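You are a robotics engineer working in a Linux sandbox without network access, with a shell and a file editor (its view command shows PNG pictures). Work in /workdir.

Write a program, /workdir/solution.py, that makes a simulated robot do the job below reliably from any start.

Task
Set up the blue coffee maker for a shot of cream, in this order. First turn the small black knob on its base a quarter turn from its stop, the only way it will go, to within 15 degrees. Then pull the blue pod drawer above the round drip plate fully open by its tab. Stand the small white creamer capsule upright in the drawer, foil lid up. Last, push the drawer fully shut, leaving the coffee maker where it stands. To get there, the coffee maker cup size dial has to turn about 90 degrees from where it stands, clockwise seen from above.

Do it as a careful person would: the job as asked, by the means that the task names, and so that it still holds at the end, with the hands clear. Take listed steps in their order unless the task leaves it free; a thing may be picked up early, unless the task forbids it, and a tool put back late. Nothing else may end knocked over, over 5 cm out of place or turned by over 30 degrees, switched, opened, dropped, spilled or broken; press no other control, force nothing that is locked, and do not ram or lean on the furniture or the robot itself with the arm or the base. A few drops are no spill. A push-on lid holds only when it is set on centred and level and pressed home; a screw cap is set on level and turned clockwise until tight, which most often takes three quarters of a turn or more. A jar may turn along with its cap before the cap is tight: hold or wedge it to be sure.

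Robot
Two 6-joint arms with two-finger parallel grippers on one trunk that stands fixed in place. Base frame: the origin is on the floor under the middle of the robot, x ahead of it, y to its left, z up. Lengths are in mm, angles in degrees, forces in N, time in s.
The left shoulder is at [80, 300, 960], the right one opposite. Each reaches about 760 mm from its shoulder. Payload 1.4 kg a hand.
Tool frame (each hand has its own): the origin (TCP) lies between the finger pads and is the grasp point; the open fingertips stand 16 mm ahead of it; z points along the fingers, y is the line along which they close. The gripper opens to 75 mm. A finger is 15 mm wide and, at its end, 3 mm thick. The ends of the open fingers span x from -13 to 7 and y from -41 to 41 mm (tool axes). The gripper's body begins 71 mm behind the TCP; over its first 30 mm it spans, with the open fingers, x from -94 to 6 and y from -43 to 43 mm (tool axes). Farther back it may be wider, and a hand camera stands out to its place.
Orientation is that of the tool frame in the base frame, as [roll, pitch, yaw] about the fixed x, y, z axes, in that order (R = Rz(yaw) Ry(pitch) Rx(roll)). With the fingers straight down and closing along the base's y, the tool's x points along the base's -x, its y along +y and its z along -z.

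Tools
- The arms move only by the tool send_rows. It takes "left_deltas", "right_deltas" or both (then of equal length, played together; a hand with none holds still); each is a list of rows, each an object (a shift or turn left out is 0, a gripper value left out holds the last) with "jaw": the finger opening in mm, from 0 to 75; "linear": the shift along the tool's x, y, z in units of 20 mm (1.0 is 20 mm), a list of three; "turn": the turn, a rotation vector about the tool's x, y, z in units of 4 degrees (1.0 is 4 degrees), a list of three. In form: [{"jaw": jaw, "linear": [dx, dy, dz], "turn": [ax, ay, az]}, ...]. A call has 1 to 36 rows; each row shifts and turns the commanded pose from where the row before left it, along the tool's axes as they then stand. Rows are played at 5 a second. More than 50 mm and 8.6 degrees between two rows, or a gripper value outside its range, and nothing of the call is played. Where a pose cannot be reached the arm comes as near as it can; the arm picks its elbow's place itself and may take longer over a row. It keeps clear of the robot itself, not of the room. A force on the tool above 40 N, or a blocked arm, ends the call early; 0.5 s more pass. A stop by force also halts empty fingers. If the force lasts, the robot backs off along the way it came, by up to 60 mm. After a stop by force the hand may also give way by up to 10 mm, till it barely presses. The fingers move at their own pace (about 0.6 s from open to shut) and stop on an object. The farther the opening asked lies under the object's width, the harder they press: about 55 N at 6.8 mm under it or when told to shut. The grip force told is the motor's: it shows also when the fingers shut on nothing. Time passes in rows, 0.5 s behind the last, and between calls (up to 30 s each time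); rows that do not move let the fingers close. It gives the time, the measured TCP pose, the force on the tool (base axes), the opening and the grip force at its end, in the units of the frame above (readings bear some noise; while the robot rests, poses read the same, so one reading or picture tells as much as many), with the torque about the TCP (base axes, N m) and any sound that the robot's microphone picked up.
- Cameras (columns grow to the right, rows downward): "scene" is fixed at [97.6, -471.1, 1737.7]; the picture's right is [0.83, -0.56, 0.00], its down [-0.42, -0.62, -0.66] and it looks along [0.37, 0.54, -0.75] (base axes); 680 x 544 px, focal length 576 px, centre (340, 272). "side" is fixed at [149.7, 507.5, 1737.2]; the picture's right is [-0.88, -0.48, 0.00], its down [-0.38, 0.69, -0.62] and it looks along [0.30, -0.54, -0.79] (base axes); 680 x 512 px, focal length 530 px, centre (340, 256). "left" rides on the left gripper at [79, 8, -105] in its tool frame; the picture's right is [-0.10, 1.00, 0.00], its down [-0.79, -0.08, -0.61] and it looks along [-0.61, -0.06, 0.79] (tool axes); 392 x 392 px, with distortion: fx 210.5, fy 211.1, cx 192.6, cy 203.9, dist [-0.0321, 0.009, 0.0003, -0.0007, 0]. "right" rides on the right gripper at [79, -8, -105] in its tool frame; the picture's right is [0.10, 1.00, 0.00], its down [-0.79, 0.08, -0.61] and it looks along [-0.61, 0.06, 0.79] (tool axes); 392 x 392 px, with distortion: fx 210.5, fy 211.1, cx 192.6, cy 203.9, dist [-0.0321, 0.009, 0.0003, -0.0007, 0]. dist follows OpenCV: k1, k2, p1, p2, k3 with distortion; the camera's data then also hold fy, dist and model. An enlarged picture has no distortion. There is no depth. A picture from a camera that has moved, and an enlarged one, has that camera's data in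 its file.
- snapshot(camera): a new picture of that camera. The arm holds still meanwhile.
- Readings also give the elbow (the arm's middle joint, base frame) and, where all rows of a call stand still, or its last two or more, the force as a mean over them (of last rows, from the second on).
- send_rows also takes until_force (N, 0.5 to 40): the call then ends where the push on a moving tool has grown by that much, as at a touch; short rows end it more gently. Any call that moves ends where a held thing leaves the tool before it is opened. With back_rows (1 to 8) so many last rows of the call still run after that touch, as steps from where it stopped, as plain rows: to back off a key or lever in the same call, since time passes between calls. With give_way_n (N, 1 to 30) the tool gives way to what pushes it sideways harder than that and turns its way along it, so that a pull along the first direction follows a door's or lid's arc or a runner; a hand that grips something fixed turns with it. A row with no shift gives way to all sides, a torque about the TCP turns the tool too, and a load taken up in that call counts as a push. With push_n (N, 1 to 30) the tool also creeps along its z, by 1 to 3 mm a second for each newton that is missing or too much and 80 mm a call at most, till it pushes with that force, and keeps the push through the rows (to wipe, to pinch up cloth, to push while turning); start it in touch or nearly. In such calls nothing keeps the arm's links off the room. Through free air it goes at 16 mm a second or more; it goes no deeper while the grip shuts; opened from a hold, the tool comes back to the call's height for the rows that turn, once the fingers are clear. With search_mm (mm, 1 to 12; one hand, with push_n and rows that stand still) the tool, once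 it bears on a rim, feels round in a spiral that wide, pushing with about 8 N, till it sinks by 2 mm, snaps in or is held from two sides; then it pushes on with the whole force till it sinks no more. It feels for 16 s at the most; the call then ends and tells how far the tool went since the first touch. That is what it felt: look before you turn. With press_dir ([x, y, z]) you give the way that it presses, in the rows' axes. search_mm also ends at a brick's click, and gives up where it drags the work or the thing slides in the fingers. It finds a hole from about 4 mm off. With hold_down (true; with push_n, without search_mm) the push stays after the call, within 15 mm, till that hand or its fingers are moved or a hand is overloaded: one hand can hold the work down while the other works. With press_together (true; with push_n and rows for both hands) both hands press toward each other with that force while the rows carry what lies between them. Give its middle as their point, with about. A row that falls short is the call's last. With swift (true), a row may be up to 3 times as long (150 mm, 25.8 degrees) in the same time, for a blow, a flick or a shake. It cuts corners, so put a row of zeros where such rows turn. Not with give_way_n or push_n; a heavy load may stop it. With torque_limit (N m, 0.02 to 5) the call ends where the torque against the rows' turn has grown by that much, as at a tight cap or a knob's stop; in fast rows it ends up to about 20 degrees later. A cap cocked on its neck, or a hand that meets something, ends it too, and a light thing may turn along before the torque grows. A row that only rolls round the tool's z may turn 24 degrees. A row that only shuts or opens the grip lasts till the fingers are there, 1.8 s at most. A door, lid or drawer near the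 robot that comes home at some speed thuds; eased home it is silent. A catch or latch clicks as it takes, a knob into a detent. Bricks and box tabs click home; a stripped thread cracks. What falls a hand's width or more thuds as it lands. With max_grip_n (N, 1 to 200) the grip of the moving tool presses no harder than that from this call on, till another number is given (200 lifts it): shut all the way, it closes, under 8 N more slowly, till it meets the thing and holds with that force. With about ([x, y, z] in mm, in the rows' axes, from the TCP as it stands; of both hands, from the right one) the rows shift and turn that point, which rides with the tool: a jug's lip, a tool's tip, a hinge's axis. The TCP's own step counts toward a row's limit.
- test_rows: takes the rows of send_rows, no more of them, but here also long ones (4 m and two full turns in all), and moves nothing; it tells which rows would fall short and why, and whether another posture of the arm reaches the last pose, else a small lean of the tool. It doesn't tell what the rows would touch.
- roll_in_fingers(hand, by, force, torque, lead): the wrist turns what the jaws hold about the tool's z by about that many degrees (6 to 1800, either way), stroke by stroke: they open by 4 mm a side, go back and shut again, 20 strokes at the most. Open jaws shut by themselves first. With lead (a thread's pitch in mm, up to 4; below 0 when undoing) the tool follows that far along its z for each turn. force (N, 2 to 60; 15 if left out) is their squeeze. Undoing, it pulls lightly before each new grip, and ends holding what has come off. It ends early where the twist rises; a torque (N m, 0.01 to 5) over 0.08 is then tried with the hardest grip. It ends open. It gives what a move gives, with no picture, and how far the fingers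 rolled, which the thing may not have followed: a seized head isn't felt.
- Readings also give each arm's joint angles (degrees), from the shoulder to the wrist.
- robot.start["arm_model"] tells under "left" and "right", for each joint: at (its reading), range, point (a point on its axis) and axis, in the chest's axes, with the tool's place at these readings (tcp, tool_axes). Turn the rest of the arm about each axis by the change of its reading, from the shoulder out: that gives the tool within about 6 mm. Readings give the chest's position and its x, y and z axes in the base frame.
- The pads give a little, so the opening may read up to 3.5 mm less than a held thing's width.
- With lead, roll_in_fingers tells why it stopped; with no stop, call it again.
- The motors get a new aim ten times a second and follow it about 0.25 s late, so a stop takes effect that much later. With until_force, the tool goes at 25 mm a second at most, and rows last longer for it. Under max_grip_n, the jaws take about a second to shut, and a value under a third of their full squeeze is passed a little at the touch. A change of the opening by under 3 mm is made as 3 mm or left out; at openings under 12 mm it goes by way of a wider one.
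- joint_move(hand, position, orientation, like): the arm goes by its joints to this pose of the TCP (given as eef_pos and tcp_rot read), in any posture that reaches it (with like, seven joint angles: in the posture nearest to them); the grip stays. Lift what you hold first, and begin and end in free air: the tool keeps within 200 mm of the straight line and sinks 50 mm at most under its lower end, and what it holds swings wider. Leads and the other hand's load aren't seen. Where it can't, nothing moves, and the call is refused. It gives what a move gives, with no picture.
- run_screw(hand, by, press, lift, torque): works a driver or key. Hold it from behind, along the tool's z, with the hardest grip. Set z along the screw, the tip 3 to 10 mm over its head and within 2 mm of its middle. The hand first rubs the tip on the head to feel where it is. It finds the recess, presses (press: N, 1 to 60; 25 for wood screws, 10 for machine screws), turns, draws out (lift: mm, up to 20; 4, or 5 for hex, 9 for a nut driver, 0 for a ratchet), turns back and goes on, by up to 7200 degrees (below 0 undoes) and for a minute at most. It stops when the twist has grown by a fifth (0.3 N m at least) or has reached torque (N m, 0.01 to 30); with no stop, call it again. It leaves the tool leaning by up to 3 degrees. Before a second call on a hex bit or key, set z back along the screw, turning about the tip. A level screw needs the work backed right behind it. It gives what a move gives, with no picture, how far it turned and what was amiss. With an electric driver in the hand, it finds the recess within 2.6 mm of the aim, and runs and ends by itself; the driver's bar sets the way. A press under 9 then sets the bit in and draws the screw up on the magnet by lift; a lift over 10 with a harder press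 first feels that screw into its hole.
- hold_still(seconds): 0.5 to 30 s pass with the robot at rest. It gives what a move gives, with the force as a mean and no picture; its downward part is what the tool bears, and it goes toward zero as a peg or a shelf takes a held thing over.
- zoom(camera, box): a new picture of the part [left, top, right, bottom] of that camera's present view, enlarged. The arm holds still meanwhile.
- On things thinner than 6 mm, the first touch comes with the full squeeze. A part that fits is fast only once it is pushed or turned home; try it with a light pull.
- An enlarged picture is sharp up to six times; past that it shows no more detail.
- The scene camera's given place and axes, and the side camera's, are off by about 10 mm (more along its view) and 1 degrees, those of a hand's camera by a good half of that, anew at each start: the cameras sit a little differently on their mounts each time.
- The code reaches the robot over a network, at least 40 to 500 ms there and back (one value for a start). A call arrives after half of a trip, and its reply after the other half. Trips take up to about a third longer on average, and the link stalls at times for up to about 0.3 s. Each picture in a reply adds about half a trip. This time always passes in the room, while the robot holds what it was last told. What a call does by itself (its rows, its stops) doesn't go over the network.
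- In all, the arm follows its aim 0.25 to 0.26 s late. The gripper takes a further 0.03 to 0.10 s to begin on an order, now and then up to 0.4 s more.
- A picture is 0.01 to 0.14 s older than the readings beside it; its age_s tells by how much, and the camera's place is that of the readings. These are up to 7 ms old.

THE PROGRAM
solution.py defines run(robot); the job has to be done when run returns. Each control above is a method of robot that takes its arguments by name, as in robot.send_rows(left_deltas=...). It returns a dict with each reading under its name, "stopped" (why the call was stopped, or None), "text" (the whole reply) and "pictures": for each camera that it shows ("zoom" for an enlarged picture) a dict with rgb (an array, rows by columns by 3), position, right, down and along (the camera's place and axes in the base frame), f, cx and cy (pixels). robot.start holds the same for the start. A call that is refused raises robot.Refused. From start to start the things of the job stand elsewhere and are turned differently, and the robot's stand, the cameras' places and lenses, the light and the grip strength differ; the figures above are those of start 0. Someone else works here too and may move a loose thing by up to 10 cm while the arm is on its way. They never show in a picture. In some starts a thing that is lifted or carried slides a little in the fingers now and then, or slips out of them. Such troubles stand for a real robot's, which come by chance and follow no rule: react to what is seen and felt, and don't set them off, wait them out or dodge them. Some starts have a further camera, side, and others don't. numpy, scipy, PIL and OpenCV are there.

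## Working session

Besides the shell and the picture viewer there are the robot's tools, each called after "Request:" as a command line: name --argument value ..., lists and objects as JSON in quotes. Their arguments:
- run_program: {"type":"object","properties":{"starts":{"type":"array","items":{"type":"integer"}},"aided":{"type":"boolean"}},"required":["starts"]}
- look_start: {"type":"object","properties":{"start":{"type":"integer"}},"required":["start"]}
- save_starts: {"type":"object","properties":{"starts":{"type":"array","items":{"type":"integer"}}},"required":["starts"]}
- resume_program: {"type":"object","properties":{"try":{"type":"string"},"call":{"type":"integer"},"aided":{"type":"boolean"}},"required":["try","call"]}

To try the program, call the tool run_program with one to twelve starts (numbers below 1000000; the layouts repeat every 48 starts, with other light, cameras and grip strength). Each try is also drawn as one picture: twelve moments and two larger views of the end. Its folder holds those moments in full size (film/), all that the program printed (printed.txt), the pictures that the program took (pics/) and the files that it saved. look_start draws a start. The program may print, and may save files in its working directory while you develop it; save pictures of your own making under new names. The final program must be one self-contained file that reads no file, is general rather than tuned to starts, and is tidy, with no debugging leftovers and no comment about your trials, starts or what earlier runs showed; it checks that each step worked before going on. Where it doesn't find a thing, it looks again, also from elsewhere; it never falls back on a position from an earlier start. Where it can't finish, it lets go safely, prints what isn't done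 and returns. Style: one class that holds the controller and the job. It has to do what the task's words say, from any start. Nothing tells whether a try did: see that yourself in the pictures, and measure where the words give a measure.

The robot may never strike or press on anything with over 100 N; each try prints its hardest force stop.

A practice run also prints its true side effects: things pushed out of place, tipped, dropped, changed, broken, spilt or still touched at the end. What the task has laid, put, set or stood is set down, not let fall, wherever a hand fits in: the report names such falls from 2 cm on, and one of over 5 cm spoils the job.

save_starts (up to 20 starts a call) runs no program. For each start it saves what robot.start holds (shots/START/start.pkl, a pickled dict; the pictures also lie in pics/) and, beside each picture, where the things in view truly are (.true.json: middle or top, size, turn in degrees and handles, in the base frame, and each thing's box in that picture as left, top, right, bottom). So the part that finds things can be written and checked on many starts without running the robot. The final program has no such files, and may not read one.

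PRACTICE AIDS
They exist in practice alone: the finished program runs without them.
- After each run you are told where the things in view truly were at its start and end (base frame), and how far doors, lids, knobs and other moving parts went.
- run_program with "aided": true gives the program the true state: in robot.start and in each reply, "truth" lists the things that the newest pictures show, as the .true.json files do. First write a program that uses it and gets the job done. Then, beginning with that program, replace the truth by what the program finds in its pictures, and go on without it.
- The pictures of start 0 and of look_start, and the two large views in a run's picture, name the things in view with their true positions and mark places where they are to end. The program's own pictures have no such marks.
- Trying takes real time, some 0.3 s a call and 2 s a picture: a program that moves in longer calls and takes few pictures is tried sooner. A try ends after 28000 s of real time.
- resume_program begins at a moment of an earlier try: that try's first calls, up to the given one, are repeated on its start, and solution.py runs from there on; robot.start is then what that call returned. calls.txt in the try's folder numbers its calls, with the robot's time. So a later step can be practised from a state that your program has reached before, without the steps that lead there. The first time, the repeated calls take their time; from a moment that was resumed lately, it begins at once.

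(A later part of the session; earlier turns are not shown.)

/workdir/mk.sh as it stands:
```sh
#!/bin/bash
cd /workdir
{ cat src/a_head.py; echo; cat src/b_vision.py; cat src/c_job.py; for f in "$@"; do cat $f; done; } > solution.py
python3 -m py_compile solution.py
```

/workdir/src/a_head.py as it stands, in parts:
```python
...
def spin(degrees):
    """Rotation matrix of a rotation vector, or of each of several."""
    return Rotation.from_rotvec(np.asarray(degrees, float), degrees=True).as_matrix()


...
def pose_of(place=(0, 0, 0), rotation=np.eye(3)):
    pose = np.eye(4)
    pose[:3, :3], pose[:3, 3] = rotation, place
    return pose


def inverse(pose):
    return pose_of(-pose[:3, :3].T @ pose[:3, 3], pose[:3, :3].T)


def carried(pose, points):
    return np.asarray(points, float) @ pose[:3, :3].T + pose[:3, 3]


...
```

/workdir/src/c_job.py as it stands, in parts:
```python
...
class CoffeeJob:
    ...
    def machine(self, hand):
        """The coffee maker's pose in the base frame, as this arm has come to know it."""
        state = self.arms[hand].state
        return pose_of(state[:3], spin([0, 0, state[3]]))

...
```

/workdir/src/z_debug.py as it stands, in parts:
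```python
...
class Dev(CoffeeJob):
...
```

```bash
cd /workdir && sed -n 360,700p src/c_job.py; cat src/z_debug.py src/y_noside.py src/x1.py src/x2.py src/x3.py; cat lg.sh ed.py
```

```text
        if not self.arms[hand].oriented:
            if len(list(itertools.islice(self.vantages(hand), 2))) < 2:
                raise RuntimeError(f"the {hand} hand's camera did not make out the coffee maker")
            self.arms[hand].oriented = True

    def viewpoints(self):
        """Cameras to try in turn: the fixed ones, then each hand's from several places."""
        yield from list(self.fixed)
        for hand in ("right", "left"):
            yield from self.vantages(hand)

    def read_dial(self):
        """Headings of the knob's mark in those fixed cameras that show it."""
        views = {name: self.close_up(name, KNOB, 40) for name in self.fixed}
        angles = [view and pointer_angle(view, self.fixed[name]) for name, view in views.items()]
        return [angle for angle in angles if angle is not None]

    def read_drawer(self, cameras):
        """How far the drawer stands open in the first of some cameras that shows it, or None."""
        for name in cameras:
            view = self.refit(name) if name in self.fixed else self.overview(name)
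            opened = view and drawer_opening(view, self.camera(name))
            if opened is not None:
                return opened
        return None

    def spot_capsule(self, name, view, middle, half):
        """Searches a level square in a camera's view for the upright capsule: where it stands, or None."""
        camera = self.camera(name)
        for lid in disc_candidates(view, camera, middle + LID, half, 4):
            close = self.close_up(name, lid, 45)
            if close is not None:
                found = fit(close, capsule_edges([0], 1), shifted(camera, LID - lid), spread(6, 6, 0.5, 0.2, 0.2, 0.2), 30)
                if found.quality > 0.55 and shows_print(close, found.camera):
                    return (camera @ inverse(found.camera))[:3, 3]
        return None

    def find_capsule(self):
        """Notes where the capsule stands, in the open drawer or on the counter; None where no camera shows it."""
        floor, self.foot = TRAY_FLOOR - [self.opened, 0, 0], None
        for name in self.viewpoints():
            view = self.close_up(name, floor, 110) if self.opened > 60 else None
            self.foot = view and self.spot_capsule(name, view, floor, 33)
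            if self.foot is None:
                self.foot = self.spot_capsule(name, self.overview(name), np.array([-20, -60, COUNTER]), 300)
            if self.foot is not None:
                return

    def sight_capsule(self, hand, foot, doubt):
        """Where the hand's camera sees the capsule stand, within some mm of where it is expected, or None."""
        view, camera = self.close_up(hand, foot + LID / 2, 40 + doubt), self.camera(hand)
        if view is None:
            return None
        reach = 2 * doubt * view.f / np.linalg.norm(foot - camera[:3, 3])
        fits = [fit(view, capsule_edges(), shifted(camera, -foot), spread(doubt, doubt, 2.5, 1, 1, 0.1), reach, [scale])
                for scale in (0.94, 1, 1.06)]
        found = max(fits, key=lambda found: found.quality)
        return carried(camera @ inverse(found.camera), FLANGE) - FLANGE if found.quality > 0.6 else None

    def feel_load(self, hand):
        if not 24 < self.width(hand) < 42:
            self.arms[hand].load = None
            raise RuntimeError(f"the {hand} hand does not hold the capsule")

    def check_load(self, hand):
        """Makes sure that the fingers hold the capsule, and notes how it sits in them."""
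        self.feel_load(hand)
        arm = self.arms[hand]
        load, arm.load = arm.load, None
        view = self.close_up(hand, carried(self.tool(hand) @ load, LID / 2), 45)
        found = fit(view, capsule_edges(), inverse(load) @ arm.mount, spread(3, 3, 3, 6, 6, 6), 30)
        arm.load = arm.mount @ inverse(found.camera) if found.quality > 0.68 else load

    # ------------------------------------------------------------ the dial

    def stroke(self, degrees):
        """Takes the knob, turns it clockwise by some degrees and lets go."""
        hand = "left"
        self.reach(hand, tool_at(KNOB, -28 + degrees / 2, 65, KNOB_PAD))
        if not 15 < self.grip(hand, 0, 20) < 24:
            raise RuntimeError("the fingers missed the knob")
        start, pivot = self.tool(hand), pose_of(KNOB)
        self.follow(hand, [pivot @ pose_of(rotation=spin([0, 0, -angle])) @ inverse(pivot) @ start
                           for angle in np.linspace(0, degrees + np.sign(degrees), 12)[1:]])
        self.turned -= spin_of(self.tool(hand)[:3, :3] @ start[:3, :3].T)[2]
        self.grip(hand, 32)

    def swing(self, heading):
        """Turns the open hand about the knob."""
        tool = self.tool("left")
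        now = np.degrees(np.arctan2(tool[1, 1], tool[0, 1])) - 90
        self.follow("left", [tool_at(KNOB, angle, 65, KNOB_PAD) for angle in np.linspace(now, heading, 8)[1:]])

    def dial_is_set(self):
        angles = self.read_dial()
        if angles:
            if self.dial_stop is None:
                self.dial_stop = angles[0] + self.turned
            self.turned = min((wrapped(self.dial_stop - angle) for angle in angles), key=lambda a: abs(a - self.turned))
        return abs(self.turned - 90) < 7

    def turn_dial(self):
        hand, near = "left", backed(tool_at(KNOB, -15, 65, KNOB_PAD), 45, 25)
        self.orient(hand)
        self.travel(hand, near, 32)
        self.confirm(hand)
        for count in range(int(np.ceil(abs(90 - self.turned) / 33)), 0, -1):
            self.stroke(np.clip((90 - self.turned) / count, -35, 35))
            self.swing(-15)
        self.move(hand, near, pace=10)

    # ------------------------------------------------------------ the drawer

    def drawer_is_at(self, goal, tolerance, cameras=None):
        opened = self.read_drawer(cameras or self.viewpoints())
        if opened is not None:
            self.opened = np.clip(opened, 0, TRAVEL)
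        return abs(self.opened - goal) < tolerance

    def slide(self, hand, way, distance):
        """Moves the tool along the drawer's runner, gently at the end, until it has gone so far or can go no farther."""
        start, command, gone, stalls = self.tool(hand), 0.0, 0.0, 0
        while gone < distance and stalls < 2 + self.urge and command < distance + 45:
            left = distance - gone
            step = left - 12 if left > 25 else max(left - 2, 2.5)
            self.follow(hand, between(*(shifted(start, [way * x, 0, 0]) for x in (command, command + step)), 4, 1))
            command, before, gone = command + step, gone, way * (self.tool(hand) - start)[0, 3]
            stalls += left < 6 and gone - before < 0.3 * step
            if way > 0 and left < 25 and "click" in self.reading["text"]:
                break
        self.urge += 1
        return gone

    def face_drawer(self, hand, pose):
        """Looks at the coffee maker from behind a pose at the drawer, and comes to a stand-off before that pose."""
        self.orient(hand)
        self.travel(hand, self.leaned(hand, tool_at(TAB - [self.opened + 75, -10, 5], -8, 62)), 44)
        self.confirm(hand)
        self.move(hand, backed(pose, 42, 0), pace=12)
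        self.settle(hand, backed(pose, 42, 0), 3, 1)

    def open_drawer(self):
        hand = "left"
        poses = [tool_at(TAB, heading, lean, TAB_PAD) for lean in (72, 76, 80, 85, 90) for heading in (-4, -10)]
        grasp = shifted(self.easiest(hand, poses, 44, 0).pose, [-self.opened, 0, 0])
        self.face_drawer(hand, grasp)
        self.reach(hand, grasp)
        if not 20 < self.grip(hand, 0, 25) < 30:
            raise RuntimeError("the fingers missed the drawer's tab")
        self.opened = min(self.opened + self.slide(hand, -1, TRAVEL - self.opened + 1 + self.urge), TRAVEL)
        self.grip(hand, 44)
        self.move(hand, backed(self.tool(hand), 45, 0), pace=10)

    def shut_drawer(self):
        """Pushes on the drawer's front with a finger on either side of the tab."""
        hand = "left"
        touch = tool_at(DRAWER_FACE - [self.opened, 0, 0], 0, 86, FINGERTIP)
        self.face_drawer(hand, touch)
        self.move(hand, backed(touch, 6, 0), pace=6)
        self.settle(hand, backed(touch, 6, 0), 2.5, 1)
        self.slide(hand, 1, DRAWER_FACE[0] - carried(self.tool(hand), FINGERTIP)[0] + 3 + 2 * self.urge)
        self.opened = np.clip(DRAWER_FACE[0] - carried(self.tool(hand), FINGERTIP)[0], 0, TRAVEL)
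        self.move(hand, backed(self.tool(hand), 50, 0), pace=10)

    # ------------------------------------------------------------ the capsule

    def pick(self, hand, foot):
        """Takes the capsule by its flange and lifts it a little."""
        self.orient(hand)
        arm, plan = self.arms[hand], self.plan_pick(hand, foot, self.opened)
        hold = shifted(plan.pose, -foot)
        self.travel(hand, backed(plan.pose, 55, 40), PICK_WIDTH)
        self.confirm(hand)
        for doubt, back, up in ((10, 22, 14), (5, 6, 4), (3, 0, 0)):
            foot = self.sight_capsule(hand, foot, doubt)
            if foot is None:
                self.move(hand, backed(self.tool(hand), 20, 35), pace=8)
                raise RuntimeError("the capsule is not where it was seen")
            self.move(hand, backed(shifted(hold, foot), back, up), pace=5)
        self.settle(hand, shifted(hold, foot), 2, 1)
        self.foot = foot
        if np.linalg.norm((self.tool(hand) - hold)[:3, 3] - foot) > 5:
            raise RuntimeError(f"the {hand} hand does not get to the capsule")
        self.grip(hand, 0, 10)
        arm.load = inverse(self.tool(hand)) @ pose_of(foot)
        arm.load[1, 3] = 0
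        self.move(hand, backed(self.tool(hand), 8, 16), pace=4)
        self.check_load(hand)

    def poised(self, hand, foot, pose):
        """The pose with the given one's bearing at which the held capsule just touches down at a place."""
        load = pose @ self.arms[hand].load
        return shifted(pose, foot - np.r_[load[:2, 3], carried(load, CAPSULE_POINTS)[:, 2].min()])

    def set_down(self, hand, target):
        self.move(hand, shifted(target, [0, 0, 6]), pace=4)
        self.move(hand, target, pace=3)
        self.settle(hand, target, 2.5, 1)
        self.grip(hand, self.width(hand) + 11)
        self.arms[hand].load = None

    def put_on_counter(self, hand, place):
        """Stands the held capsule on the counter, as upright as the arm can hold it there."""
        heading, load = heading_of(self.plan_pick(hand, place, self.opened).pose), self.arms[hand].load
        poses = [self.poised(hand, place, tool_at(place, heading, lean)) for lean in range(20, 61, 2)]
        merits = np.minimum(self.room(hand, poses, 48, []), [min(self.slack(hand, pose), AMPLE) for pose in poses])
        pose = poses[np.argmax(merits + 4 * np.minimum(merits, 0) - [0.7 * tilt_of(pose @ load) for pose in poses])]
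        self.travel(hand, backed(pose, 6, 16))
        self.look(hand)
        self.check_load(hand)
        self.set_down(hand, self.poised(hand, place, pose))
        self.foot = place
        self.move(hand, backed(self.tool(hand), 55, 20), pace=8)

    def ferry(self):
        """Brings the capsule, low over the counter, to another place on it."""
        self.pick(self.errand.hand, self.foot)
        self.put_on_counter(self.errand.hand, self.errand.place)

    def put_in_drawer(self, hand):
        floor, pose = TRAY_FLOOR - [self.opened, 0, 0], self.plan_place(hand).pose
        self.travel(hand, self.leaned(hand, backed(self.poised(hand, floor, pose), 8, 52)))
        self.look(hand)
        self.check_load(hand)
        if tilt_of(pose @ self.arms[hand].load) > 35:
            raise RuntimeError("the capsule has turned in the fingers")
        if not self.drawer_is_at(TRAVEL, 9, [*self.fixed, hand]):
            raise RuntimeError("the drawer is no longer open")
        above = self.leaned(hand, shifted(self.poised(hand, floor, pose), [0, 0, 20]))
        self.move(hand, above, pace=5)
        self.look(hand)
        self.feel_load(hand)
        self.set_down(hand, self.poised(hand, floor, pose))
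        self.foot, self.placed = None, True
        self.move(hand, self.leaned(hand, backed(self.tool(hand), 10, 42)), pace=6)

    def plan_errand(self):
        """Which hand takes the capsule, and where to: None for the drawer, or a place on the counter nearer to it."""
        placing = {hand: 2 * self.plan_place(hand).merit for hand in SIDES}

        def loading(foot):
            merits = {hand: min(self.plan_pick(hand, foot, TRAVEL).merit, placing[hand], AMPLE) for hand in SIDES}
            return max(merits.items(), key=lambda item: item[1])

        hand, merit = loading(self.foot)
        errand, enough = SimpleNamespace(hand=hand, place=None), merit + 7
        if enough < AMPLE:
            hand = max(SIDES, key=lambda hand: self.plan_pick(hand, self.foot, self.opened).merit)
            for place in HANDOVERS:
                merit = min(loading(place)[1], self.plan_pick(hand, place, self.opened).merit)
                if merit > enough and np.linalg.norm(place - self.foot) > 12:
                    errand, enough = SimpleNamespace(hand=hand, place=place), merit + 3
        return errand

    def capsule_is_at_hand(self):
        self.find_capsule()
        if self.foot is None:
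            raise LookupError("no upright capsule was found")
        self.errand = self.plan_errand()
        return self.errand.place is None

    def capsule_is_in_drawer(self):
        """Whether the capsule is seen in the drawer, or was set down there and is seen nowhere else."""
        self.find_capsule()
        if self.foot is None and not self.placed:
            raise LookupError("no upright capsule was found")
        return self.foot is None or self.foot[2] > TRAY_FLOOR[2] - 10

    def load_capsule(self):
        self.placed = False
        if not self.drawer_is_at(TRAVEL, 8):
            return self.open_drawer()
        self.errand = self.plan_errand()
        if self.errand.place is not None:
            return self.ferry()
        self.pick(self.errand.hand, self.foot)
        self.put_in_drawer(self.errand.hand)

    # ------------------------------------------------------------ the whole

    def let_go(self):
        """Frees the hands wherever they are. A capsule that is still held is first set down where it came from."""
        for hand, arm in self.arms.items():
            if arm.load is not None and self.grip(hand, 0, 10) > 24:
                self.put_on_counter(hand, self.foot)
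            arm.load = None
            if self.reading[hand + "_gripper_force"] > 3:
                self.grip(hand, min(self.width(hand) + 12, WIDE))

    def clear_hands(self):
        self.let_go()
        for hand in SIDES:
            self.park(hand)

    def persist(self, is_done, act, tries):
        """Acts, and after any trouble starts afresh, until the pictures show that a step is done.

        Gives up after so many tries, or when a search with all cameras has come to nothing twice.
        """
        trouble, self.urge = "it did not come out right", 0
        for attempt in range(tries + 1):
            try:
                self.clear_hands()
                self.survey()
                if is_done():
                    return
                if attempt < tries:
                    act()
            except LookupError as error:
                if isinstance(trouble, LookupError):
                    break
                trouble = error
            except (RuntimeError, self.robot.Refused) as error:
                trouble = error
        raise RuntimeError(trouble)

    def run(self):
        steps = [("turn the dial a quarter turn", self.dial_is_set, self.turn_dial, 4),
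                 ("bring the capsule within reach", self.capsule_is_at_hand, self.ferry, 6),
                 ("open the drawer", lambda: self.drawer_is_at(TRAVEL, 4), self.open_drawer, 4),
                 ("stand the capsule in the drawer", self.capsule_is_in_drawer, self.load_capsule, 8),
                 ("shut the drawer", lambda: self.drawer_is_at(0, 1.5), self.shut_drawer, 4)]
        try:
            self.find_machine()
            while steps:
                self.persist(*steps[0][1:])
                del steps[0]
        except (RuntimeError, self.robot.Refused) as error:
            print(f"Not done: {'; '.join(step[0] for step in steps)}. Reason: {error}.")
        try:
            self.clear_hands()
        except (RuntimeError, self.robot.Refused) as error:
            print(f"The hands are not clear of the work. Reason: {error}.")


def run(robot):
    CoffeeJob(robot).run()


# ---- development wrapper
import pickle, traceback, time
np.set_printoptions(precision=1, suppress=True, linewidth=200)
_AIM = {}; _MOV = []; _N = [0]; _LOG = []
def _overlay(view, model, camera, tag):
    im = np.clip(view.rgb, 0, 255).astype(np.uint8)[..., ::-1].copy()
    im[view.hidden > 0] = im[view.hidden > 0] * 0.85 + np.array([0, 0, 25])
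    p, n, o, s = find_edges(view, model, camera, 3)
    for q, oo, ss in zip(project(view, camera, p), o, s):
        cv2.circle(im, tuple(int(x + 0.5) for x in q), 1, (0, 255, 0) if ss > 0.5 and abs(oo) < 1.6 else (0, 0, 255), -1)
    cv2.putText(im, tag, (3, 14), 0, 0.45, (0, 255, 255), 1)
    return im
_fit = fit
def fit(view, model, prior, *a, **k):
    f = _fit(view, model, prior, *a, **k); _N[0] += 1
    who = traceback.extract_stack()[-2].name
    print('   fit#%d %s q%.2f n%d motion' % (_N[0], who, f.quality, f.count), motion_between(prior, f.camera, model.pivot))
    cv2.imwrite('fit%03d.jpg' % _N[0], _overlay(view, model, f.camera, '%d %s %.2f' % (_N[0], who, f.quality)))
    _LOG.append(dict(n=_N[0], who=who, rgb=view.raw, f=view.f, centre=view.centre, hidden=np.packbits(view.hidden), prior=prior, camera=f.camera, quality=f.quality, opened=_JOB[0].opened))
    return f
_view_of = view_of
def view_of(picture):
    v = _view_of(picture); v.raw = picture['rgb']; return v
_JOB = [None]
def _hl(T):
    return '%s h%.1f l%.1f r%.1f' % (T[:3, 3], np.degrees(np.arctan2(T[1, 1], T[0, 1])) - 90, np.degrees(np.arccos(-T[2, 2])), np.degrees(np.arcsin(T[2, 1])))
class Dev(CoffeeJob):
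    def send(self, hand, aims, jaw=None, **options):
        ok = super().send(hand, aims, jaw, **options); r = self.reading
        q = self.joints(hand); cmd = solve(self.arms[hand].chain, self.arms[hand].aim, q)[0]
        _MOV.append(dict(hand=hand, t=r['t'], n=len(aims), q=q, cmd=cmd, F=np.r_[r[hand + '_wrist_force'], r[hand + '_torque']], g=r[hand + '_gripper_force']))
        snd = [l for l in r['text'].split('\n') if any(w in l.lower() for w in ('sound', 'click', 'thud', 'heard'))]
        who = [f.name for f in traceback.extract_stack() if f.name not in ('send', 'follow', 'move', 'method')][-1]
        miss = (self.tool(hand) - _AIM[0])[:3, 3] if _AIM.get(0) is not None else ''; _AIM[0] = None
        print('t%.1f %s %s n%d' % (r['t'], who, hand[0], len(aims)), _hl(self.tool(hand)), 'miss', miss, 'e', cmd - q, 'el%.0f' % q[2], 'F', np.array(r[hand + '_wrist_force']).round(), 'w', r[hand + '_width'], r[hand + '_gripper_force'], r['stopped'] or '', *snd)
        if not ok: print('TEXT', r['text'][:600])
        return ok
    def follow(self, hand, poses, *a, **k):
        _AIM[0] = poses[-1]; return super().follow(hand, poses, *a, **k)
    def look(self, hand):
        a = self.tool(hand); v = super().look(hand); b = self.tool(hand)
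        print('      look', hand[0], '' if v else 'FAILED', 'shift', (b - a)[:3, 3], spin_of(b[:3, :3] @ a[:3, :3].T))
        return v
def _traced(name):
    def method(self, *a, **k):
        try: r = getattr(CoffeeJob, name)(self, *a, **k)
        except (RuntimeError, LookupError) as e:
            print('!!', name, e); _ERR.append('%s: %s' % (name, str(e)[:50])); raise
        if name in _QUIET: return r
        print('>>', name, *[x for x in a if isinstance(x, (str, int, float))], '->', np.round(r, 1) if isinstance(r, float) else r,
              *([_hl(self.tool(a[0]) @ self.arms[a[0]].load @ np.diag([-1, 1, -1, 1])), self.arms[a[0]].load[:3, 3]] if name == 'check_load' else []))
        return r
    setattr(Dev, name, method)
_ERR = []
_QUIET = 'turn_dial open_drawer shut_drawer load_capsule ferry'.split()
for _n in 'read_dial read_drawer spot_capsule sight_capsule check_load slide capsule_is_in_drawer plan_errand survey'.split() + _QUIET:
    if hasattr(CoffeeJob, _n): _traced(_n)
def run(robot):
    job = _JOB[0] = Dev(robot); t0 = time.process_time()
    try: job.run()
    finally:
        pickle.dump(_MOV, open('mov.pkl', 'wb')); pickle.dump(_LOG, open('fits.pkl', 'wb')); print((' ' * 1499 + '\n') * 2); print('cpu %.0f' % (time.process_time() - t0), _ERR)
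_run = run
def run(robot):
    robot.start['pictures'].pop('side', None); _run(robot)

def run(robot):
    job = _JOB[0] = Dev(robot); h = 'right'; arm = job.arms[h]
    job.find_machine(); job.orient(h)
    job.travel(h, tool_at((-10, -200, 75), 24, 56))
    q0 = job.joints(h); print('q0', q0, job.reading['right_joint angles'])
    def rows_to(goal):
        rows = []; a = arm.aim
        for aim in between(arm.aim, goal, 5, 2):
            step, a = inverse(a) @ aim, aim
            rows.append({"linear": (step[:3, 3] / 20).tolist(), "turn": (spin_of(step[:3, :3]) / 4).tolist()})
        return rows
    for el in (30, 24, 20, 16, 12, 8, 4):
        d = q0[2] - el; q = q0 + np.array([0, 0.48 * d, -d, 0.52 * d, 0, 0]); goal = forward(arm.chain, q)[0]
        r = robot.test_rows(right_deltas=rows_to(goal)); print('EL', el, 'test:', r['text'][:300].replace('\n', ' | '))
        job.send(h, between(arm.aim, goal, 5, 2)); r = job.reading
        print('   joints', r['right_joint angles'], 'read-goal', (read_pose(r, h) - goal)[:3, 3], [l for l in r['text'].split('\n') if not l.startswith(('left_', 'right_', 'chest', 't:'))])
    for extra in (3, 8):
        g2 = shifted(goal, extra * level(17))
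        r = robot.test_rows(right_deltas=rows_to(g2)); print('X', extra, 'test:', r['text'][:300].replace('\n', ' | '))
        job.send(h, between(arm.aim, g2, 5, 2)); r = job.reading
        print('   joints', r['right_joint angles'], 'read-goal', (read_pose(r, h) - goal)[:3, 3], [l for l in r['text'].split('\n') if not l.startswith(('left_', 'right_', 'chest', 't:'))])
    job.send(h, between(arm.aim, forward(arm.chain, q0)[0], 5, 2))
    print((' ' * 1499 + '\n') * 2)

def run(robot):
    job = _JOB[0] = Dev(robot); h = 'right'; arm = job.arms[h]
    job.find_machine(); job.orient(h)
    job.travel(h, tool_at((0, -150, 70), 18, 66), 58); job.look(h)
    for z in (55, 48, 44, 41, 38, 35, 32, 29, 26):
        job.move(h, tool_at((0, -150, z), 18, 66), pace=3); job.look(h)
        T = job.tool(h); c = job.camera(h); g = T @ arm.given
        print('Z', z, 'tool', _hl(T), 'cam height', (c[2, 3] - COUNTER).round(1), 'given', (g[2, 3] - COUNTER).round(1), 'model room', clearance(carried(T, hand_points(58, arm.given)), []).min().round(1))
        for n in job.fixed:
            v = job.close_up(n, c[:3, 3], 70)
            if v is not None and z in (44, 26): cv2.imwrite('cam_%s_%d.png' % (n, z), v.raw[..., ::-1])
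        if job.reading['right_wrist_force'][2] > 22: break
    job.move(h, tool_at((0, -150, 70), 18, 66), pace=5)
    print((' ' * 1499 + '\n') * 2)

def run(robot):
    job = _JOB[0] = Dev(robot); h = 'right'; arm = job.arms[h]
    job.find_machine(); rng = np.random.default_rng(int(robot.start['left_eef_pos'][0] * 10 + robot.start['right_eef_pos'][1] * 1000) % 9999)
    out = []
    for k in range(6):
        job.park(h); job.survey(); job.foot = None
        for name in job.fixed:
            if job.foot is None: job.foot = job.spot_capsule(name, job.overview(name), np.array([-20, -60, COUNTER]), 300)
        for name in job.fixed:
            v = job.close_up(name, np.array([-60, -130, 10.]), 110); cv2.imwrite('drop%d_%s.png' % (k, name), v.raw[..., ::-1])
        t = [t for t in robot.snapshot(camera='scene')['truth'] if 'creamer' in t['name']]
        out.append('   -> %s %s' % (job.foot, t and t[0]['centre']))
        if job.foot is None: out.append(str(t)); break
        if k == 5: break
        try: job.pick(h, job.foot)
        except RuntimeError: continue
        z, lean = rng.choice([20, 60, 120, 180]), rng.choice([52, 60, 70])
        if z == 20: lean = 54
        job.travel(h, job.poised(h, np.array([-60, -130, z]), tool_at((0, 0, 0), 22, lean)))
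        out.append('drop from %d tilt %.0f' % (z, tilt_of(job.tool(h) @ arm.load)))
        job.grip(h, 50); arm.load = None; job.foot = None
        job.move(h, backed(job.tool(h), 40, 40))
    print((' ' * 1499 + '\n') * 2); print('\n'.join(out))
#!/bin/bash
# lg.sh run from count
grep -v "fit#\|^ *$" /workdir/runs/$1/printed.txt | awk -v p="$2" '$0 ~ p {f=1} f' | head -${3:-40} | sed 's/  */ /g; s/\[ /[/g; s/\. / /g; s/\.\]/]/g; s/ \]/]/g' | cut -c1-${4:-150}
A,B,C='src/a_head.py','src/b_vision.py','src/c_job.py'
def sub(f,a,b,n=1):
    s=open(f).read(); assert s.count(a)>=1,(f,a); assert n!=1 or s.count(a)==1,(f,a,s.count(a)); open(f,'w').write(s.replace(a,b))
```

```bash
cd /workdir && cat > src/y_a.py <<'EOF'
_spot = Dev.spot_capsule
Dev.spot_capsule = lambda self, name, *a: None if name in self.fixed else _spot(self, name, *a)
EOF
./mk.sh src/z_debug.py src/y_a.py && ls runs | tail -5
```

```text
019_start29
019_start31
019_start36
019_start38
019_start47
```

Request:
run_program --starts '[1,6,14]' --aided true

```text
start 1: the program ran to its end; ended at 255 s after 217 calls; force stops 0; side effects: none; picture: runs/020_start1/film.png
truly, at the start (base frame, mm): coffee maker cup size dial middle [619.0, 99.0, 997.0], turned to 0.0 degrees (shut 0.0, open 120.0); coffee maker pod drawer middle [660.0, 58.0, 1119.0], slid to 0.0 (shut 0.0, open 95.0); plain creamer cup middle [591.0, -104.0, 962.0], turned -30.0 degrees; sideboard drawer middle [631.0, 255.0, 804.0], slid to 0.0 (shut 0.0, open 254.0); silicone bar mat middle [675.0, 275.0, 951.0], turned 0.0 degrees; mug middle [639.0, 500.0, 1002.0], turned 0.0 degrees; coffee maker brew button middle [609.0, 26.0, 989.0], slid to -0.0 (shut 0.0, open 3.0); mug middle [745.0, 382.0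, 1001.0], turned -75.0 degrees
truly, at the end (base frame, mm): coffee maker cup size dial middle [619.0, 100.0, 997.0], turned to 89.4 degrees (shut 0.0, open 120.0); coffee maker pod drawer middle [660.0, 58.0, 1119.0], slid to 0.0 (shut 0.0, open 95.0); plain creamer cup middle [678.0, 56.0, 1124.0], turned -2.0 degrees; sideboard drawer middle [631.0, 255.0, 804.0], slid to 0.0 (shut 0.0, open 254.0); silicone bar mat middle [675.0, 275.0, 951.0], turned 0.0 degrees; mug middle [639.0, 500.0, 1002.0], turned 0.0 degrees; coffee maker brew button middle [609.0, 27.0, 989.0], slid to -0.0 (shut 0.0, open 3.0); mug middle [745.0, 382.0, 1001.0], turned -75.0 degrees
truly, parts that move: coffee maker cup size dial turns from 0 (shut) to 120 (open) degrees: 0 at the start, 0 to 89.4 on the way, 89.4 at the end; coffee maker pod drawer slides from 0 (shut) to 95 (open) mm: 0 at the start, 0 to 95 on the way, 0 at the end; sideboard drawer slides from 0 (shut) to 254 (open) mm: 0 at the start, 0 to 0 on the way, 0 at the end; coffee maker brew button slides from 0 (shut) to 3 (open) mm: -0 at the start, -0 to -0 on the way, -0 at the end; coffee maker water lid turns from 0 (shut) to 100 (open) degrees: -0 at the start, -0 to -0 on the way, -0 at the end; air conditioner front grille turns from 0 (shut) to 85 (open) degrees: -0 at the start, -0 to -0 on the way, -0 at the end
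                                                                                                                                                                                                                                                                                                                                                                                                                                                                                                                                                                                                                                                                                                                                                                                                                                                                                                                                                                                                                            
                                                                                                                                                                                                                                                                                                                                                                                                                                                                                                                                                                                                                                                                                                                                                                                                                                                                                                                                                                                                                                                                                                                                                                                                                                                                                                                                                                                                                                                                   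                                                                                        

cpu 47 []

start 6: the program ran to its end; ended at 276 s after 220 calls; force stops 0; side effects: none; picture: runs/020_start6/film.png
truly, at the start (base frame, mm): coffee maker cup size dial middle [569.0, 99.0, 997.0], turned to 0.0 degrees (shut 0.0, open 120.0); coffee maker pod drawer middle [610.0, 58.0, 1119.0], slid to 0.0 (shut 0.0, open 95.0); plain creamer cup middle [666.0, -91.0, 962.0], turned -147.0 degrees; sideboard drawer middle [581.0, 255.0, 804.0], slid to 0.0 (shut 0.0, open 254.0); silicone bar mat middle [625.0, 275.0, 951.0], turned 0.0 degrees; mug middle [589.0, 500.0, 1002.0], turned 0.0 degrees; coffee maker brew button middle [559.0, 26.0, 989.0], slid to -0.0 (shut 0.0, open 3.0); mug middle [695.0, 382.0, 1001.0], turned -75.0 degrees
truly, at the end (base frame, mm): coffee maker cup size dial middle [569.0, 99.0, 997.0], turned to 90.4 degrees (shut 0.0, open 120.0); coffee maker pod drawer middle [610.0, 58.0, 1119.0], slid to 0.0 (shut 0.0, open 95.0); plain creamer cup middle [631.0, 56.0, 1124.0], turned -142.0 degrees; sideboard drawer middle [581.0, 255.0, 804.0], slid to 0.0 (shut 0.0, open 254.0); silicone bar mat middle [625.0, 275.0, 951.0], turned 0.0 degrees; mug middle [589.0, 500.0, 1002.0], turned 0.0 degrees; coffee maker brew button middle [559.0, 26.0, 989.0], slid to -0.0 (shut 0.0, open 3.0); mug middle [695.0, 382.0, 1001.0], turned -75.0 degrees
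truly, parts that move: coffee maker cup size dial turns from 0 (shut) to 120 (open) degrees: 0 at the start, 0 to 90.4 on the way, 90.4 at the end; coffee maker pod drawer slides from 0 (shut) to 95 (open) mm: 0 at the start, 0 to 95 on the way, 0 at the end; sideboard drawer slides from 0 (shut) to 254 (open) mm: 0 at the start, 0 to 0 on the way, 0 at the end; coffee maker brew button slides from 0 (shut) to 3 (open) mm: -0 at the start, -0 to -0 on the way, -0 at the end; coffee maker water lid turns from 0 (shut) to 100 (open) degrees: -0 at the start, -0 to -0 on the way, -0 at the end; air conditioner front grille turns from 0 (shut) to 85 (open) degrees: -0 at the start, -0 to -0 on the way, -0 at the end
                                                                                                                                                                                                                                                                                                                                                                                                                                                                                                                                                                                                                                                                                                                                                                                                                                                                                                                                                                                                                            
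                                                                                                                                                                                                                                                                                                                                                                                                                                                                                                                                                                                                                                                                                                                                                                                                                                                                                                                                                                                                                                                                                                                                                                                                                                                                                                                                                                                                                                                                                                                                                           

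cpu 47 []

start 14: the program ran to its end; ended at 303 s after 256 calls; force stops 0; side effects: none; picture: runs/020_start14/film.png
truly, at the start (base frame, mm): coffee maker cup size dial middle [619.0, 99.0, 997.0], turned to 0.0 degrees (shut 0.0, open 120.0); coffee maker pod drawer middle [660.0, 58.0, 1119.0], slid to 0.0 (shut 0.0, open 95.0); plain creamer cup middle [627.0, -101.0, 962.0], turned -175.0 degrees; sideboard drawer middle [631.0, 255.0, 804.0], slid to 0.0 (shut 0.0, open 254.0); silicone bar mat middle [675.0, 275.0, 951.0], turned 0.0 degrees; mug middle [639.0, 500.0, 1002.0], turned 0.0 degrees; coffee maker brew button middle [609.0, 26.0, 989.0], slid to -0.0 (shut 0.0, open 3.0); mug middle [745.0, 382.0, 1001.0], turned -75.0 degrees; coffee maker middle [691.0, 54.0, 1088.0], turned -97.0 degrees
truly, at the end (base frame, mm): coffee maker cup size dial middle [619.0, 100.0, 997.0], turned to 89.5 degrees (shut 0.0, open 120.0); coffee maker pod drawer middle [660.0, 59.0, 1119.0], slid to 0.0 (shut 0.0, open 95.0); plain creamer cup middle [679.0, 54.0, 1124.0], turned -160.0 degrees; sideboard drawer middle [631.0, 255.0, 804.0], slid to 0.0 (shut 0.0, open 254.0); silicone bar mat middle [675.0, 275.0, 951.0], turned 0.0 degrees; mug middle [639.0, 500.0, 1002.0], turned 0.0 degrees; coffee maker brew button middle [609.0, 27.0, 989.0], slid to -0.0 (shut 0.0, open 3.0); mug middle [745.0, 382.0, 1001.0], turned -75.0 degrees; coffee maker middle [691.0, 55.0, 1088.0], turned -97.0 degrees
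truly, parts that move: coffee maker cup size dial turns from 0 (shut) to 120 (open) degrees: 0 at the start, 0 to 89.5 on the way, 89.5 at the end; coffee maker pod drawer slides from 0 (shut) to 95 (open) mm: 0 at the start, 0 to 95 on the way, 0 at the end; sideboard drawer slides from 0 (shut) to 254 (open) mm: 0 at the start, 0 to 0 on the way, 0 at the end; coffee maker brew button slides from 0 (shut) to 3 (open) mm: -0 at the start, -0 to -0 on the way, -0 at the end; coffee maker water lid turns from 0 (shut) to 100 (open) degrees: -0 at the start, -0 to -0 on the way, -0 at the end; air conditioner front grille turns from 0 (shut) to 85 (open) degrees: -0 at the start, -0 to -0 on the way, -0 at the end
                                                                                                                                                                                                                                                                                                                                                                                                                                                                                                                                                                                                                                                                                                                                                                                                                                                                                                                                                                                                                            
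                                                                                                                                                                                                                                                                                                                                                                                                                                                                                                                                                                                                                                                                                                                                                                                                                                                                                                                                                                                                                                                                                                                                                                                                                                                                                                                                                                                                                                                                                                                                                           

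cpu 54 []
```

```bash
cd /workdir && for s in 1 6 14; do echo == $s; grep -E "^>> (spot|capsule_is|plan_err)|^!!" runs/020_start$s/printed.txt | cut -c1-140; done
cat > src/y_b.py <<'EOF'
_run = run
def run(robot):
    robot.start['pictures'].pop('side', None); robot.start['pictures'].pop('scene', None); _run(robot)
EOF
./mk.sh src/z_debug.py src/y_b.py
```

```text
== 1
>> spot_capsule right 300 -> [ -80.8 -169.6   -2.8]
>> plan_errand -> namespace(hand='left', place=None)
>> spot_capsule right 33 -> None
>> spot_capsule right 300 -> [ -80.2 -170.6   -2.7]
>> capsule_is_in_drawer -> False
>> plan_errand -> namespace(hand='left', place=None)
>> spot_capsule right 33 -> None
>> spot_capsule right 300 -> None
>> spot_capsule right 33 -> None
>> spot_capsule right 300 -> None
>> spot_capsule right 33 -> None
>> spot_capsule right 300 -> None
>> spot_capsule right 33 -> None
>> spot_capsule right 300 -> None
>> spot_capsule left 33 -> None
>> spot_capsule left 300 -> None
>> spot_capsule left 33 -> None
>> spot_capsule left 300 -> None
>> spot_capsule left 33 -> None
>> spot_capsule left 300 -> None
>> spot_capsule left 33 -> [-103.7   -0.7  158.1]
>> capsule_is_in_drawer -> True
== 6
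>> spot_capsule right 300 -> [  41.3 -142.6   -2.8]
>> plan_errand -> namespace(hand='right', place=None)
>> spot_capsule right 33 -> None
>> spot_capsule right 300 -> [  41.2 -142.7   -2.9]
>> capsule_is_in_drawer -> False
>> plan_errand -> namespace(hand='right', place=None)
>> spot_capsule right 33 -> None
>> spot_capsule right 300 -> None
>> spot_capsule right 33 -> None
>> spot_capsule right 300 -> None
>> spot_capsule right 33 -> None
>> spot_capsule right 300 -> None
>> spot_capsule right 33 -> None
>> spot_capsule right 300 -> None
>> spot_capsule left 33 -> None
>> spot_capsule left 300 -> None
>> spot_capsule left 33 -> None
>> spot_capsule left 300 -> None
>> spot_capsule left 33 -> None
>> spot_capsule left 300 -> None
>> spot_capsule left 33 -> [-100.6   -0.2  158.1]
>> capsule_is_in_drawer -> True
== 14
>> spot_capsule right 300 -> [ -41.9 -163.2   -2.9]
>> plan_errand -> namespace(hand='right', place=array([-120., -135.,   -3.]))
>> spot_capsule right 300 -> [-116.9 -136.1   -2.9]
>> plan_errand -> namespace(hand='left', place=None)
>> spot_capsule right 33 -> None
>> spot_capsule right 300 -> [-116.4 -136.8   -2.9]
>> capsule_is_in_drawer -> False
>> plan_errand -> namespace(hand='left', place=None)
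>> spot_capsule right 33 -> None
>> spot_capsule right 300 -> None
>> spot_capsule right 33 -> None
>> spot_capsule right 300 -> None
>> spot_capsule right 33 -> None
>> spot_capsule right 300 -> None
>> spot_capsule right 33 -> None
>> spot_capsule right 300 -> None
>> spot_capsule left 33 -> None
>> spot_capsule left 300 -> None
>> spot_capsule left 33 -> None
>> spot_capsule left 300 -> None
>> spot_capsule left 33 -> None
>> spot_capsule left 300 -> None
>> spot_capsule left 33 -> [-102.9   -2.4  158.1]
>> capsule_is_in_drawer -> True
```

Request:
run_program --starts '[2,9,21]' --aided true

```text
start 2: the program ran to its end; ended at 442 s after 260 calls; force stops 0; side effects: none; picture: runs/021_start2/film.png
truly, at the start (base frame, mm): coffee maker cup size dial middle [619.0, 99.0, 997.0], turned to 0.0 degrees (shut 0.0, open 120.0); coffee maker pod drawer middle [660.0, 58.0, 1119.0], slid to 0.0 (shut 0.0, open 95.0); plain creamer cup middle [660.0, -61.0, 962.0], turned 35.0 degrees; sideboard drawer middle [631.0, 255.0, 804.0], slid to 0.0 (shut 0.0, open 254.0); silicone bar mat middle [675.0, 275.0, 951.0], turned 0.0 degrees; mug middle [639.0, 500.0, 1002.0], turned 0.0 degrees; coffee maker brew button middle [609.0, 26.0, 989.0], slid to -0.0 (shut 0.0, open 3.0); mug middle [745.0, 382.0, 1001.0], turned -75.0 degrees
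truly, at the end (base frame, mm): coffee maker cup size dial middle [619.0, 100.0, 997.0], turned to 89.7 degrees (shut 0.0, open 120.0); coffee maker pod drawer middle [660.0, 58.0, 1119.0], slid to 0.1 (shut 0.0, open 95.0); plain creamer cup middle [676.0, 57.0, 1124.0], turned 55.0 degrees; inside of the coffee maker pod drawer top [680.0, 56.0, 1111.0], turned -97.0 degrees; sideboard drawer middle [631.0, 255.0, 804.0], slid to 0.0 (shut 0.0, open 254.0); silicone bar mat middle [675.0, 275.0, 951.0], turned 0.0 degrees; mug middle [639.0, 500.0, 1002.0], turned 0.0 degrees; coffee maker brew button middle [609.0, 26.0, 989.0], slid to -0.0 (shut 0.0, open 3.0); mug middle [745.0, 382.0, 1001.0], turned -75.0 degrees
truly, parts that move: coffee maker cup size dial turns from 0 (shut) to 120 (open) degrees: 0 at the start, 0 to 89.7 on the way, 89.7 at the end; coffee maker pod drawer slides from 0 (shut) to 95 (open) mm: 0 at the start, 0 to 95 on the way, 0.1 at the end; sideboard drawer slides from 0 (shut) to 254 (open) mm: 0 at the start, 0 to 0 on the way, 0 at the end; coffee maker brew button slides from 0 (shut) to 3 (open) mm: -0 at the start, -0 to -0 on the way, -0 at the end; coffee maker water lid turns from 0 (shut) to 100 (open) degrees: -0 at the start, -0 to -0 on the way, -0 at the end; air conditioner front grille turns from 0 (shut) to 85 (open) degrees: -0 at the start, -0 to -0 on the way, -0 at the end
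                                                                                                                                                                                                                                                                                                                                                                                                                                                                                                                                                                                                                                                                                                                                                                                                                                                                                                                                                                                                                            
                                                                                                                                                                                                                                                                                                                                                                                                                                                                                                                                                                                                                                                                                                                                                                                                                                                                                                                                                                                                                                                                                                                                                                                                                                                                                                                                                                                                                                                                   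                                                                                        

cpu 54 []

start 9: the program ran to its end; ended at 470 s after 285 calls; force stops 0; side effects: none; picture: runs/021_start9/film.png
truly, at the start (base frame, mm): coffee maker cup size dial middle [619.0, 49.0, 997.0], turned to 0.0 degrees (shut 0.0, open 120.0); coffee maker pod drawer middle [660.0, 8.0, 1119.0], slid to 0.0 (shut 0.0, open 95.0); plain creamer cup middle [615.0, -127.0, 962.0], turned -86.0 degrees; sideboard drawer middle [631.0, 205.0, 804.0], slid to 0.0 (shut 0.0, open 254.0); silicone bar mat middle [675.0, 225.0, 951.0], turned 0.0 degrees; mug middle [639.0, 450.0, 1002.0], turned 0.0 degrees; coffee maker brew button middle [609.0, -24.0, 989.0], slid to -0.0 (shut 0.0, open 3.0); mug middle [745.0, 332.0, 1001.0], turned -75.0 degrees; quail figurine middle [733.0, 550.0, 1025.0], turned 170.0 degrees
truly, at the end (base frame, mm): coffee maker cup size dial middle [619.0, 52.0, 997.0], turned to 91.0 degrees (shut 0.0, open 120.0); coffee maker pod drawer middle [660.0, 10.0, 1119.0], slid to 0.1 (shut 0.0, open 95.0); plain creamer cup middle [682.0, 7.0, 1124.0], turned -74.0 degrees; inside of the coffee maker pod drawer top [680.0, 7.0, 1111.0], turned -98.0 degrees; sideboard drawer middle [631.0, 205.0, 804.0], slid to 0.0 (shut 0.0, open 254.0); silicone bar mat middle [675.0, 225.0, 951.0], turned 0.0 degrees; mug middle [639.0, 450.0, 1002.0], turned 0.0 degrees; coffee maker brew button middle [608.0, -22.0, 989.0], slid to -0.0 (shut 0.0, open 3.0); mug middle [745.0, 332.0, 1001.0], turned -75.0 degrees; quail figurine middle [733.0, 550.0, 1025.0], turned 170.0 degrees
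truly, parts that move: coffee maker cup size dial turns from 0 (shut) to 120 (open) degrees: 0 at the start, 0 to 91 on the way, 91 at the end; coffee maker pod drawer slides from 0 (shut) to 95 (open) mm: 0 at the start, 0 to 95 on the way, 0.1 at the end; sideboard drawer slides from 0 (shut) to 254 (open) mm: 0 at the start, 0 to 0 on the way, 0 at the end; coffee maker brew button slides from 0 (shut) to 3 (open) mm: -0 at the start, -0 to -0 on the way, -0 at the end; coffee maker water lid turns from 0 (shut) to 100 (open) degrees: -0 at the start, -0 to -0 on the way, -0 at the end; air conditioner front grille turns from 0 (shut) to 85 (open) degrees: -0 at the start, -0 to -0 on the way, -0 at the end
                                                                                                                                                                                                                                                                                                                                                                                                                                                                                                                                                                                                                                                                                                                                                                                                                                                                                                                                                                        
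                                                                                                                                                                                                                                                                                                                                                                                                                                                                                                                                                                                                                                                                                                                                                                                                                                                                                                                                                                                                                                                                                                                                                                                                                                                                                                                                                                                                                                                                                                                                                           

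cpu 62 ['load_capsule: the capsule is not where it was seen']

start 21: the program ran to its end; ended at 453 s after 276 calls; force stops 0; side effects: none; picture: runs/021_start21/film.png
truly, at the start (base frame, mm): coffee maker cup size dial middle [569.0, 49.0, 997.0], turned to 0.0 degrees (shut 0.0, open 120.0); coffee maker pod drawer middle [610.0, 8.0, 1119.0], slid to 0.0 (shut 0.0, open 95.0); plain creamer cup middle [678.0, -153.0, 962.0], turned 90.0 degrees; sideboard drawer middle [581.0, 205.0, 804.0], slid to 0.0 (shut 0.0, open 254.0); mug middle [589.0, 450.0, 1002.0], turned 0.0 degrees; silicone bar mat middle [625.0, 225.0, 951.0], turned 0.0 degrees; coffee maker brew button middle [559.0, -24.0, 989.0], slid to -0.0 (shut 0.0, open 3.0); mug middle [695.0, 332.0, 1001.0], turned -75.0 degrees; coffee maker middle [641.0, 4.0, 1088.0], turned -97.0 degrees
truly, at the end (base frame, mm): coffee maker cup size dial middle [569.0, 49.0, 997.0], turned to 89.8 degrees (shut 0.0, open 120.0); coffee maker pod drawer middle [610.0, 8.0, 1119.0], slid to 0.0 (shut 0.0, open 95.0); plain creamer cup middle [632.0, 5.0, 1124.0], turned 72.0 degrees; sideboard drawer middle [581.0, 205.0, 804.0], slid to 0.0 (shut 0.0, open 254.0); mug middle [589.0, 450.0, 1002.0], turned 0.0 degrees; coffee maker brew button middle [559.0, -24.0, 989.0], slid to -0.0 (shut 0.0, open 3.0); silicone bar mat middle [625.0, 225.0, 951.0], turned 0.0 degrees; mug middle [695.0, 332.0, 1001.0], turned -75.0 degrees; coffee maker middle [641.0, 4.0, 1088.0], turned -97.0 degrees
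truly, parts that move: coffee maker cup size dial turns from 0 (shut) to 120 (open) degrees: 0 at the start, 0 to 89.8 on the way, 89.8 at the end; coffee maker pod drawer slides from 0 (shut) to 95 (open) mm: 0 at the start, 0 to 95 on the way, 0 at the end; sideboard drawer slides from 0 (shut) to 254 (open) mm: 0 at the start, 0 to 0 on the way, 0 at the end; coffee maker brew button slides from 0 (shut) to 3 (open) mm: -0 at the start, -0 to -0 on the way, -0 at the end; coffee maker water lid turns from 0 (shut) to 100 (open) degrees: -0 at the start, -0 to -0 on the way, -0 at the end; air conditioner front grille turns from 0 (shut) to 85 (open) degrees: -0 at the start, -0 to -0 on the way, -0 at the end
                                                                                                                                                                                                                                                                                                                                                                                                                                                                                                                                                                                                                                                                                                                                                                                                                                                                                                                                                                        
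                                                                                                                                                                                                                                                                                                                                                                                                                                                                                                                                                                                                                                                                                                                                                                                                                                                                                                                                                                                                                                                                                                                                                                                                                                                                                                                                                                                                                                                                                                                                                           

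cpu 63 ['load_capsule: the capsule is not where it was seen']
```

```bash
cd /workdir && cat > src/y_c.py <<'EOF'
# pretend that the machine stood elsewhere until now; and a tilt alarm once
_ONCE = set()
def _fake(job, shift, yaw):
    D = pose_of([*shift, 0], spin([0, 0, yaw]))
    for n in list(job.fixed): job.fixed[n] = inverse(D) @ job.fixed[n]
    for n in list(job.anchors): job.anchors[n] = inverse(D) @ job.anchors[n]
    for h, arm in job.arms.items():
        arm.state[:4] = np.r_[carried(job.machine(h), [*shift, 0]), arm.state[3] + yaw]
    print('FAKED')
_face = Dev.face_drawer
def _f(self, *a):
    if 'm' not in _ONCE:
        _ONCE.add('m'); _fake(self, (-45, 50), 12)
    return _face(self, *a)
Dev.face_drawer = _f
_at = Dev.drawer_is_at
def _g(self, goal, tol, cameras=None):
    if cameras and 't' not in _ONCE:
        _ONCE.add('t'); raise RuntimeError('fake tilt')
    return _at(self, goal, tol, cameras)
Dev.drawer_is_at = _g
EOF
./mk.sh src/z_debug.py src/y_c.py
```

```text
(no output)
```

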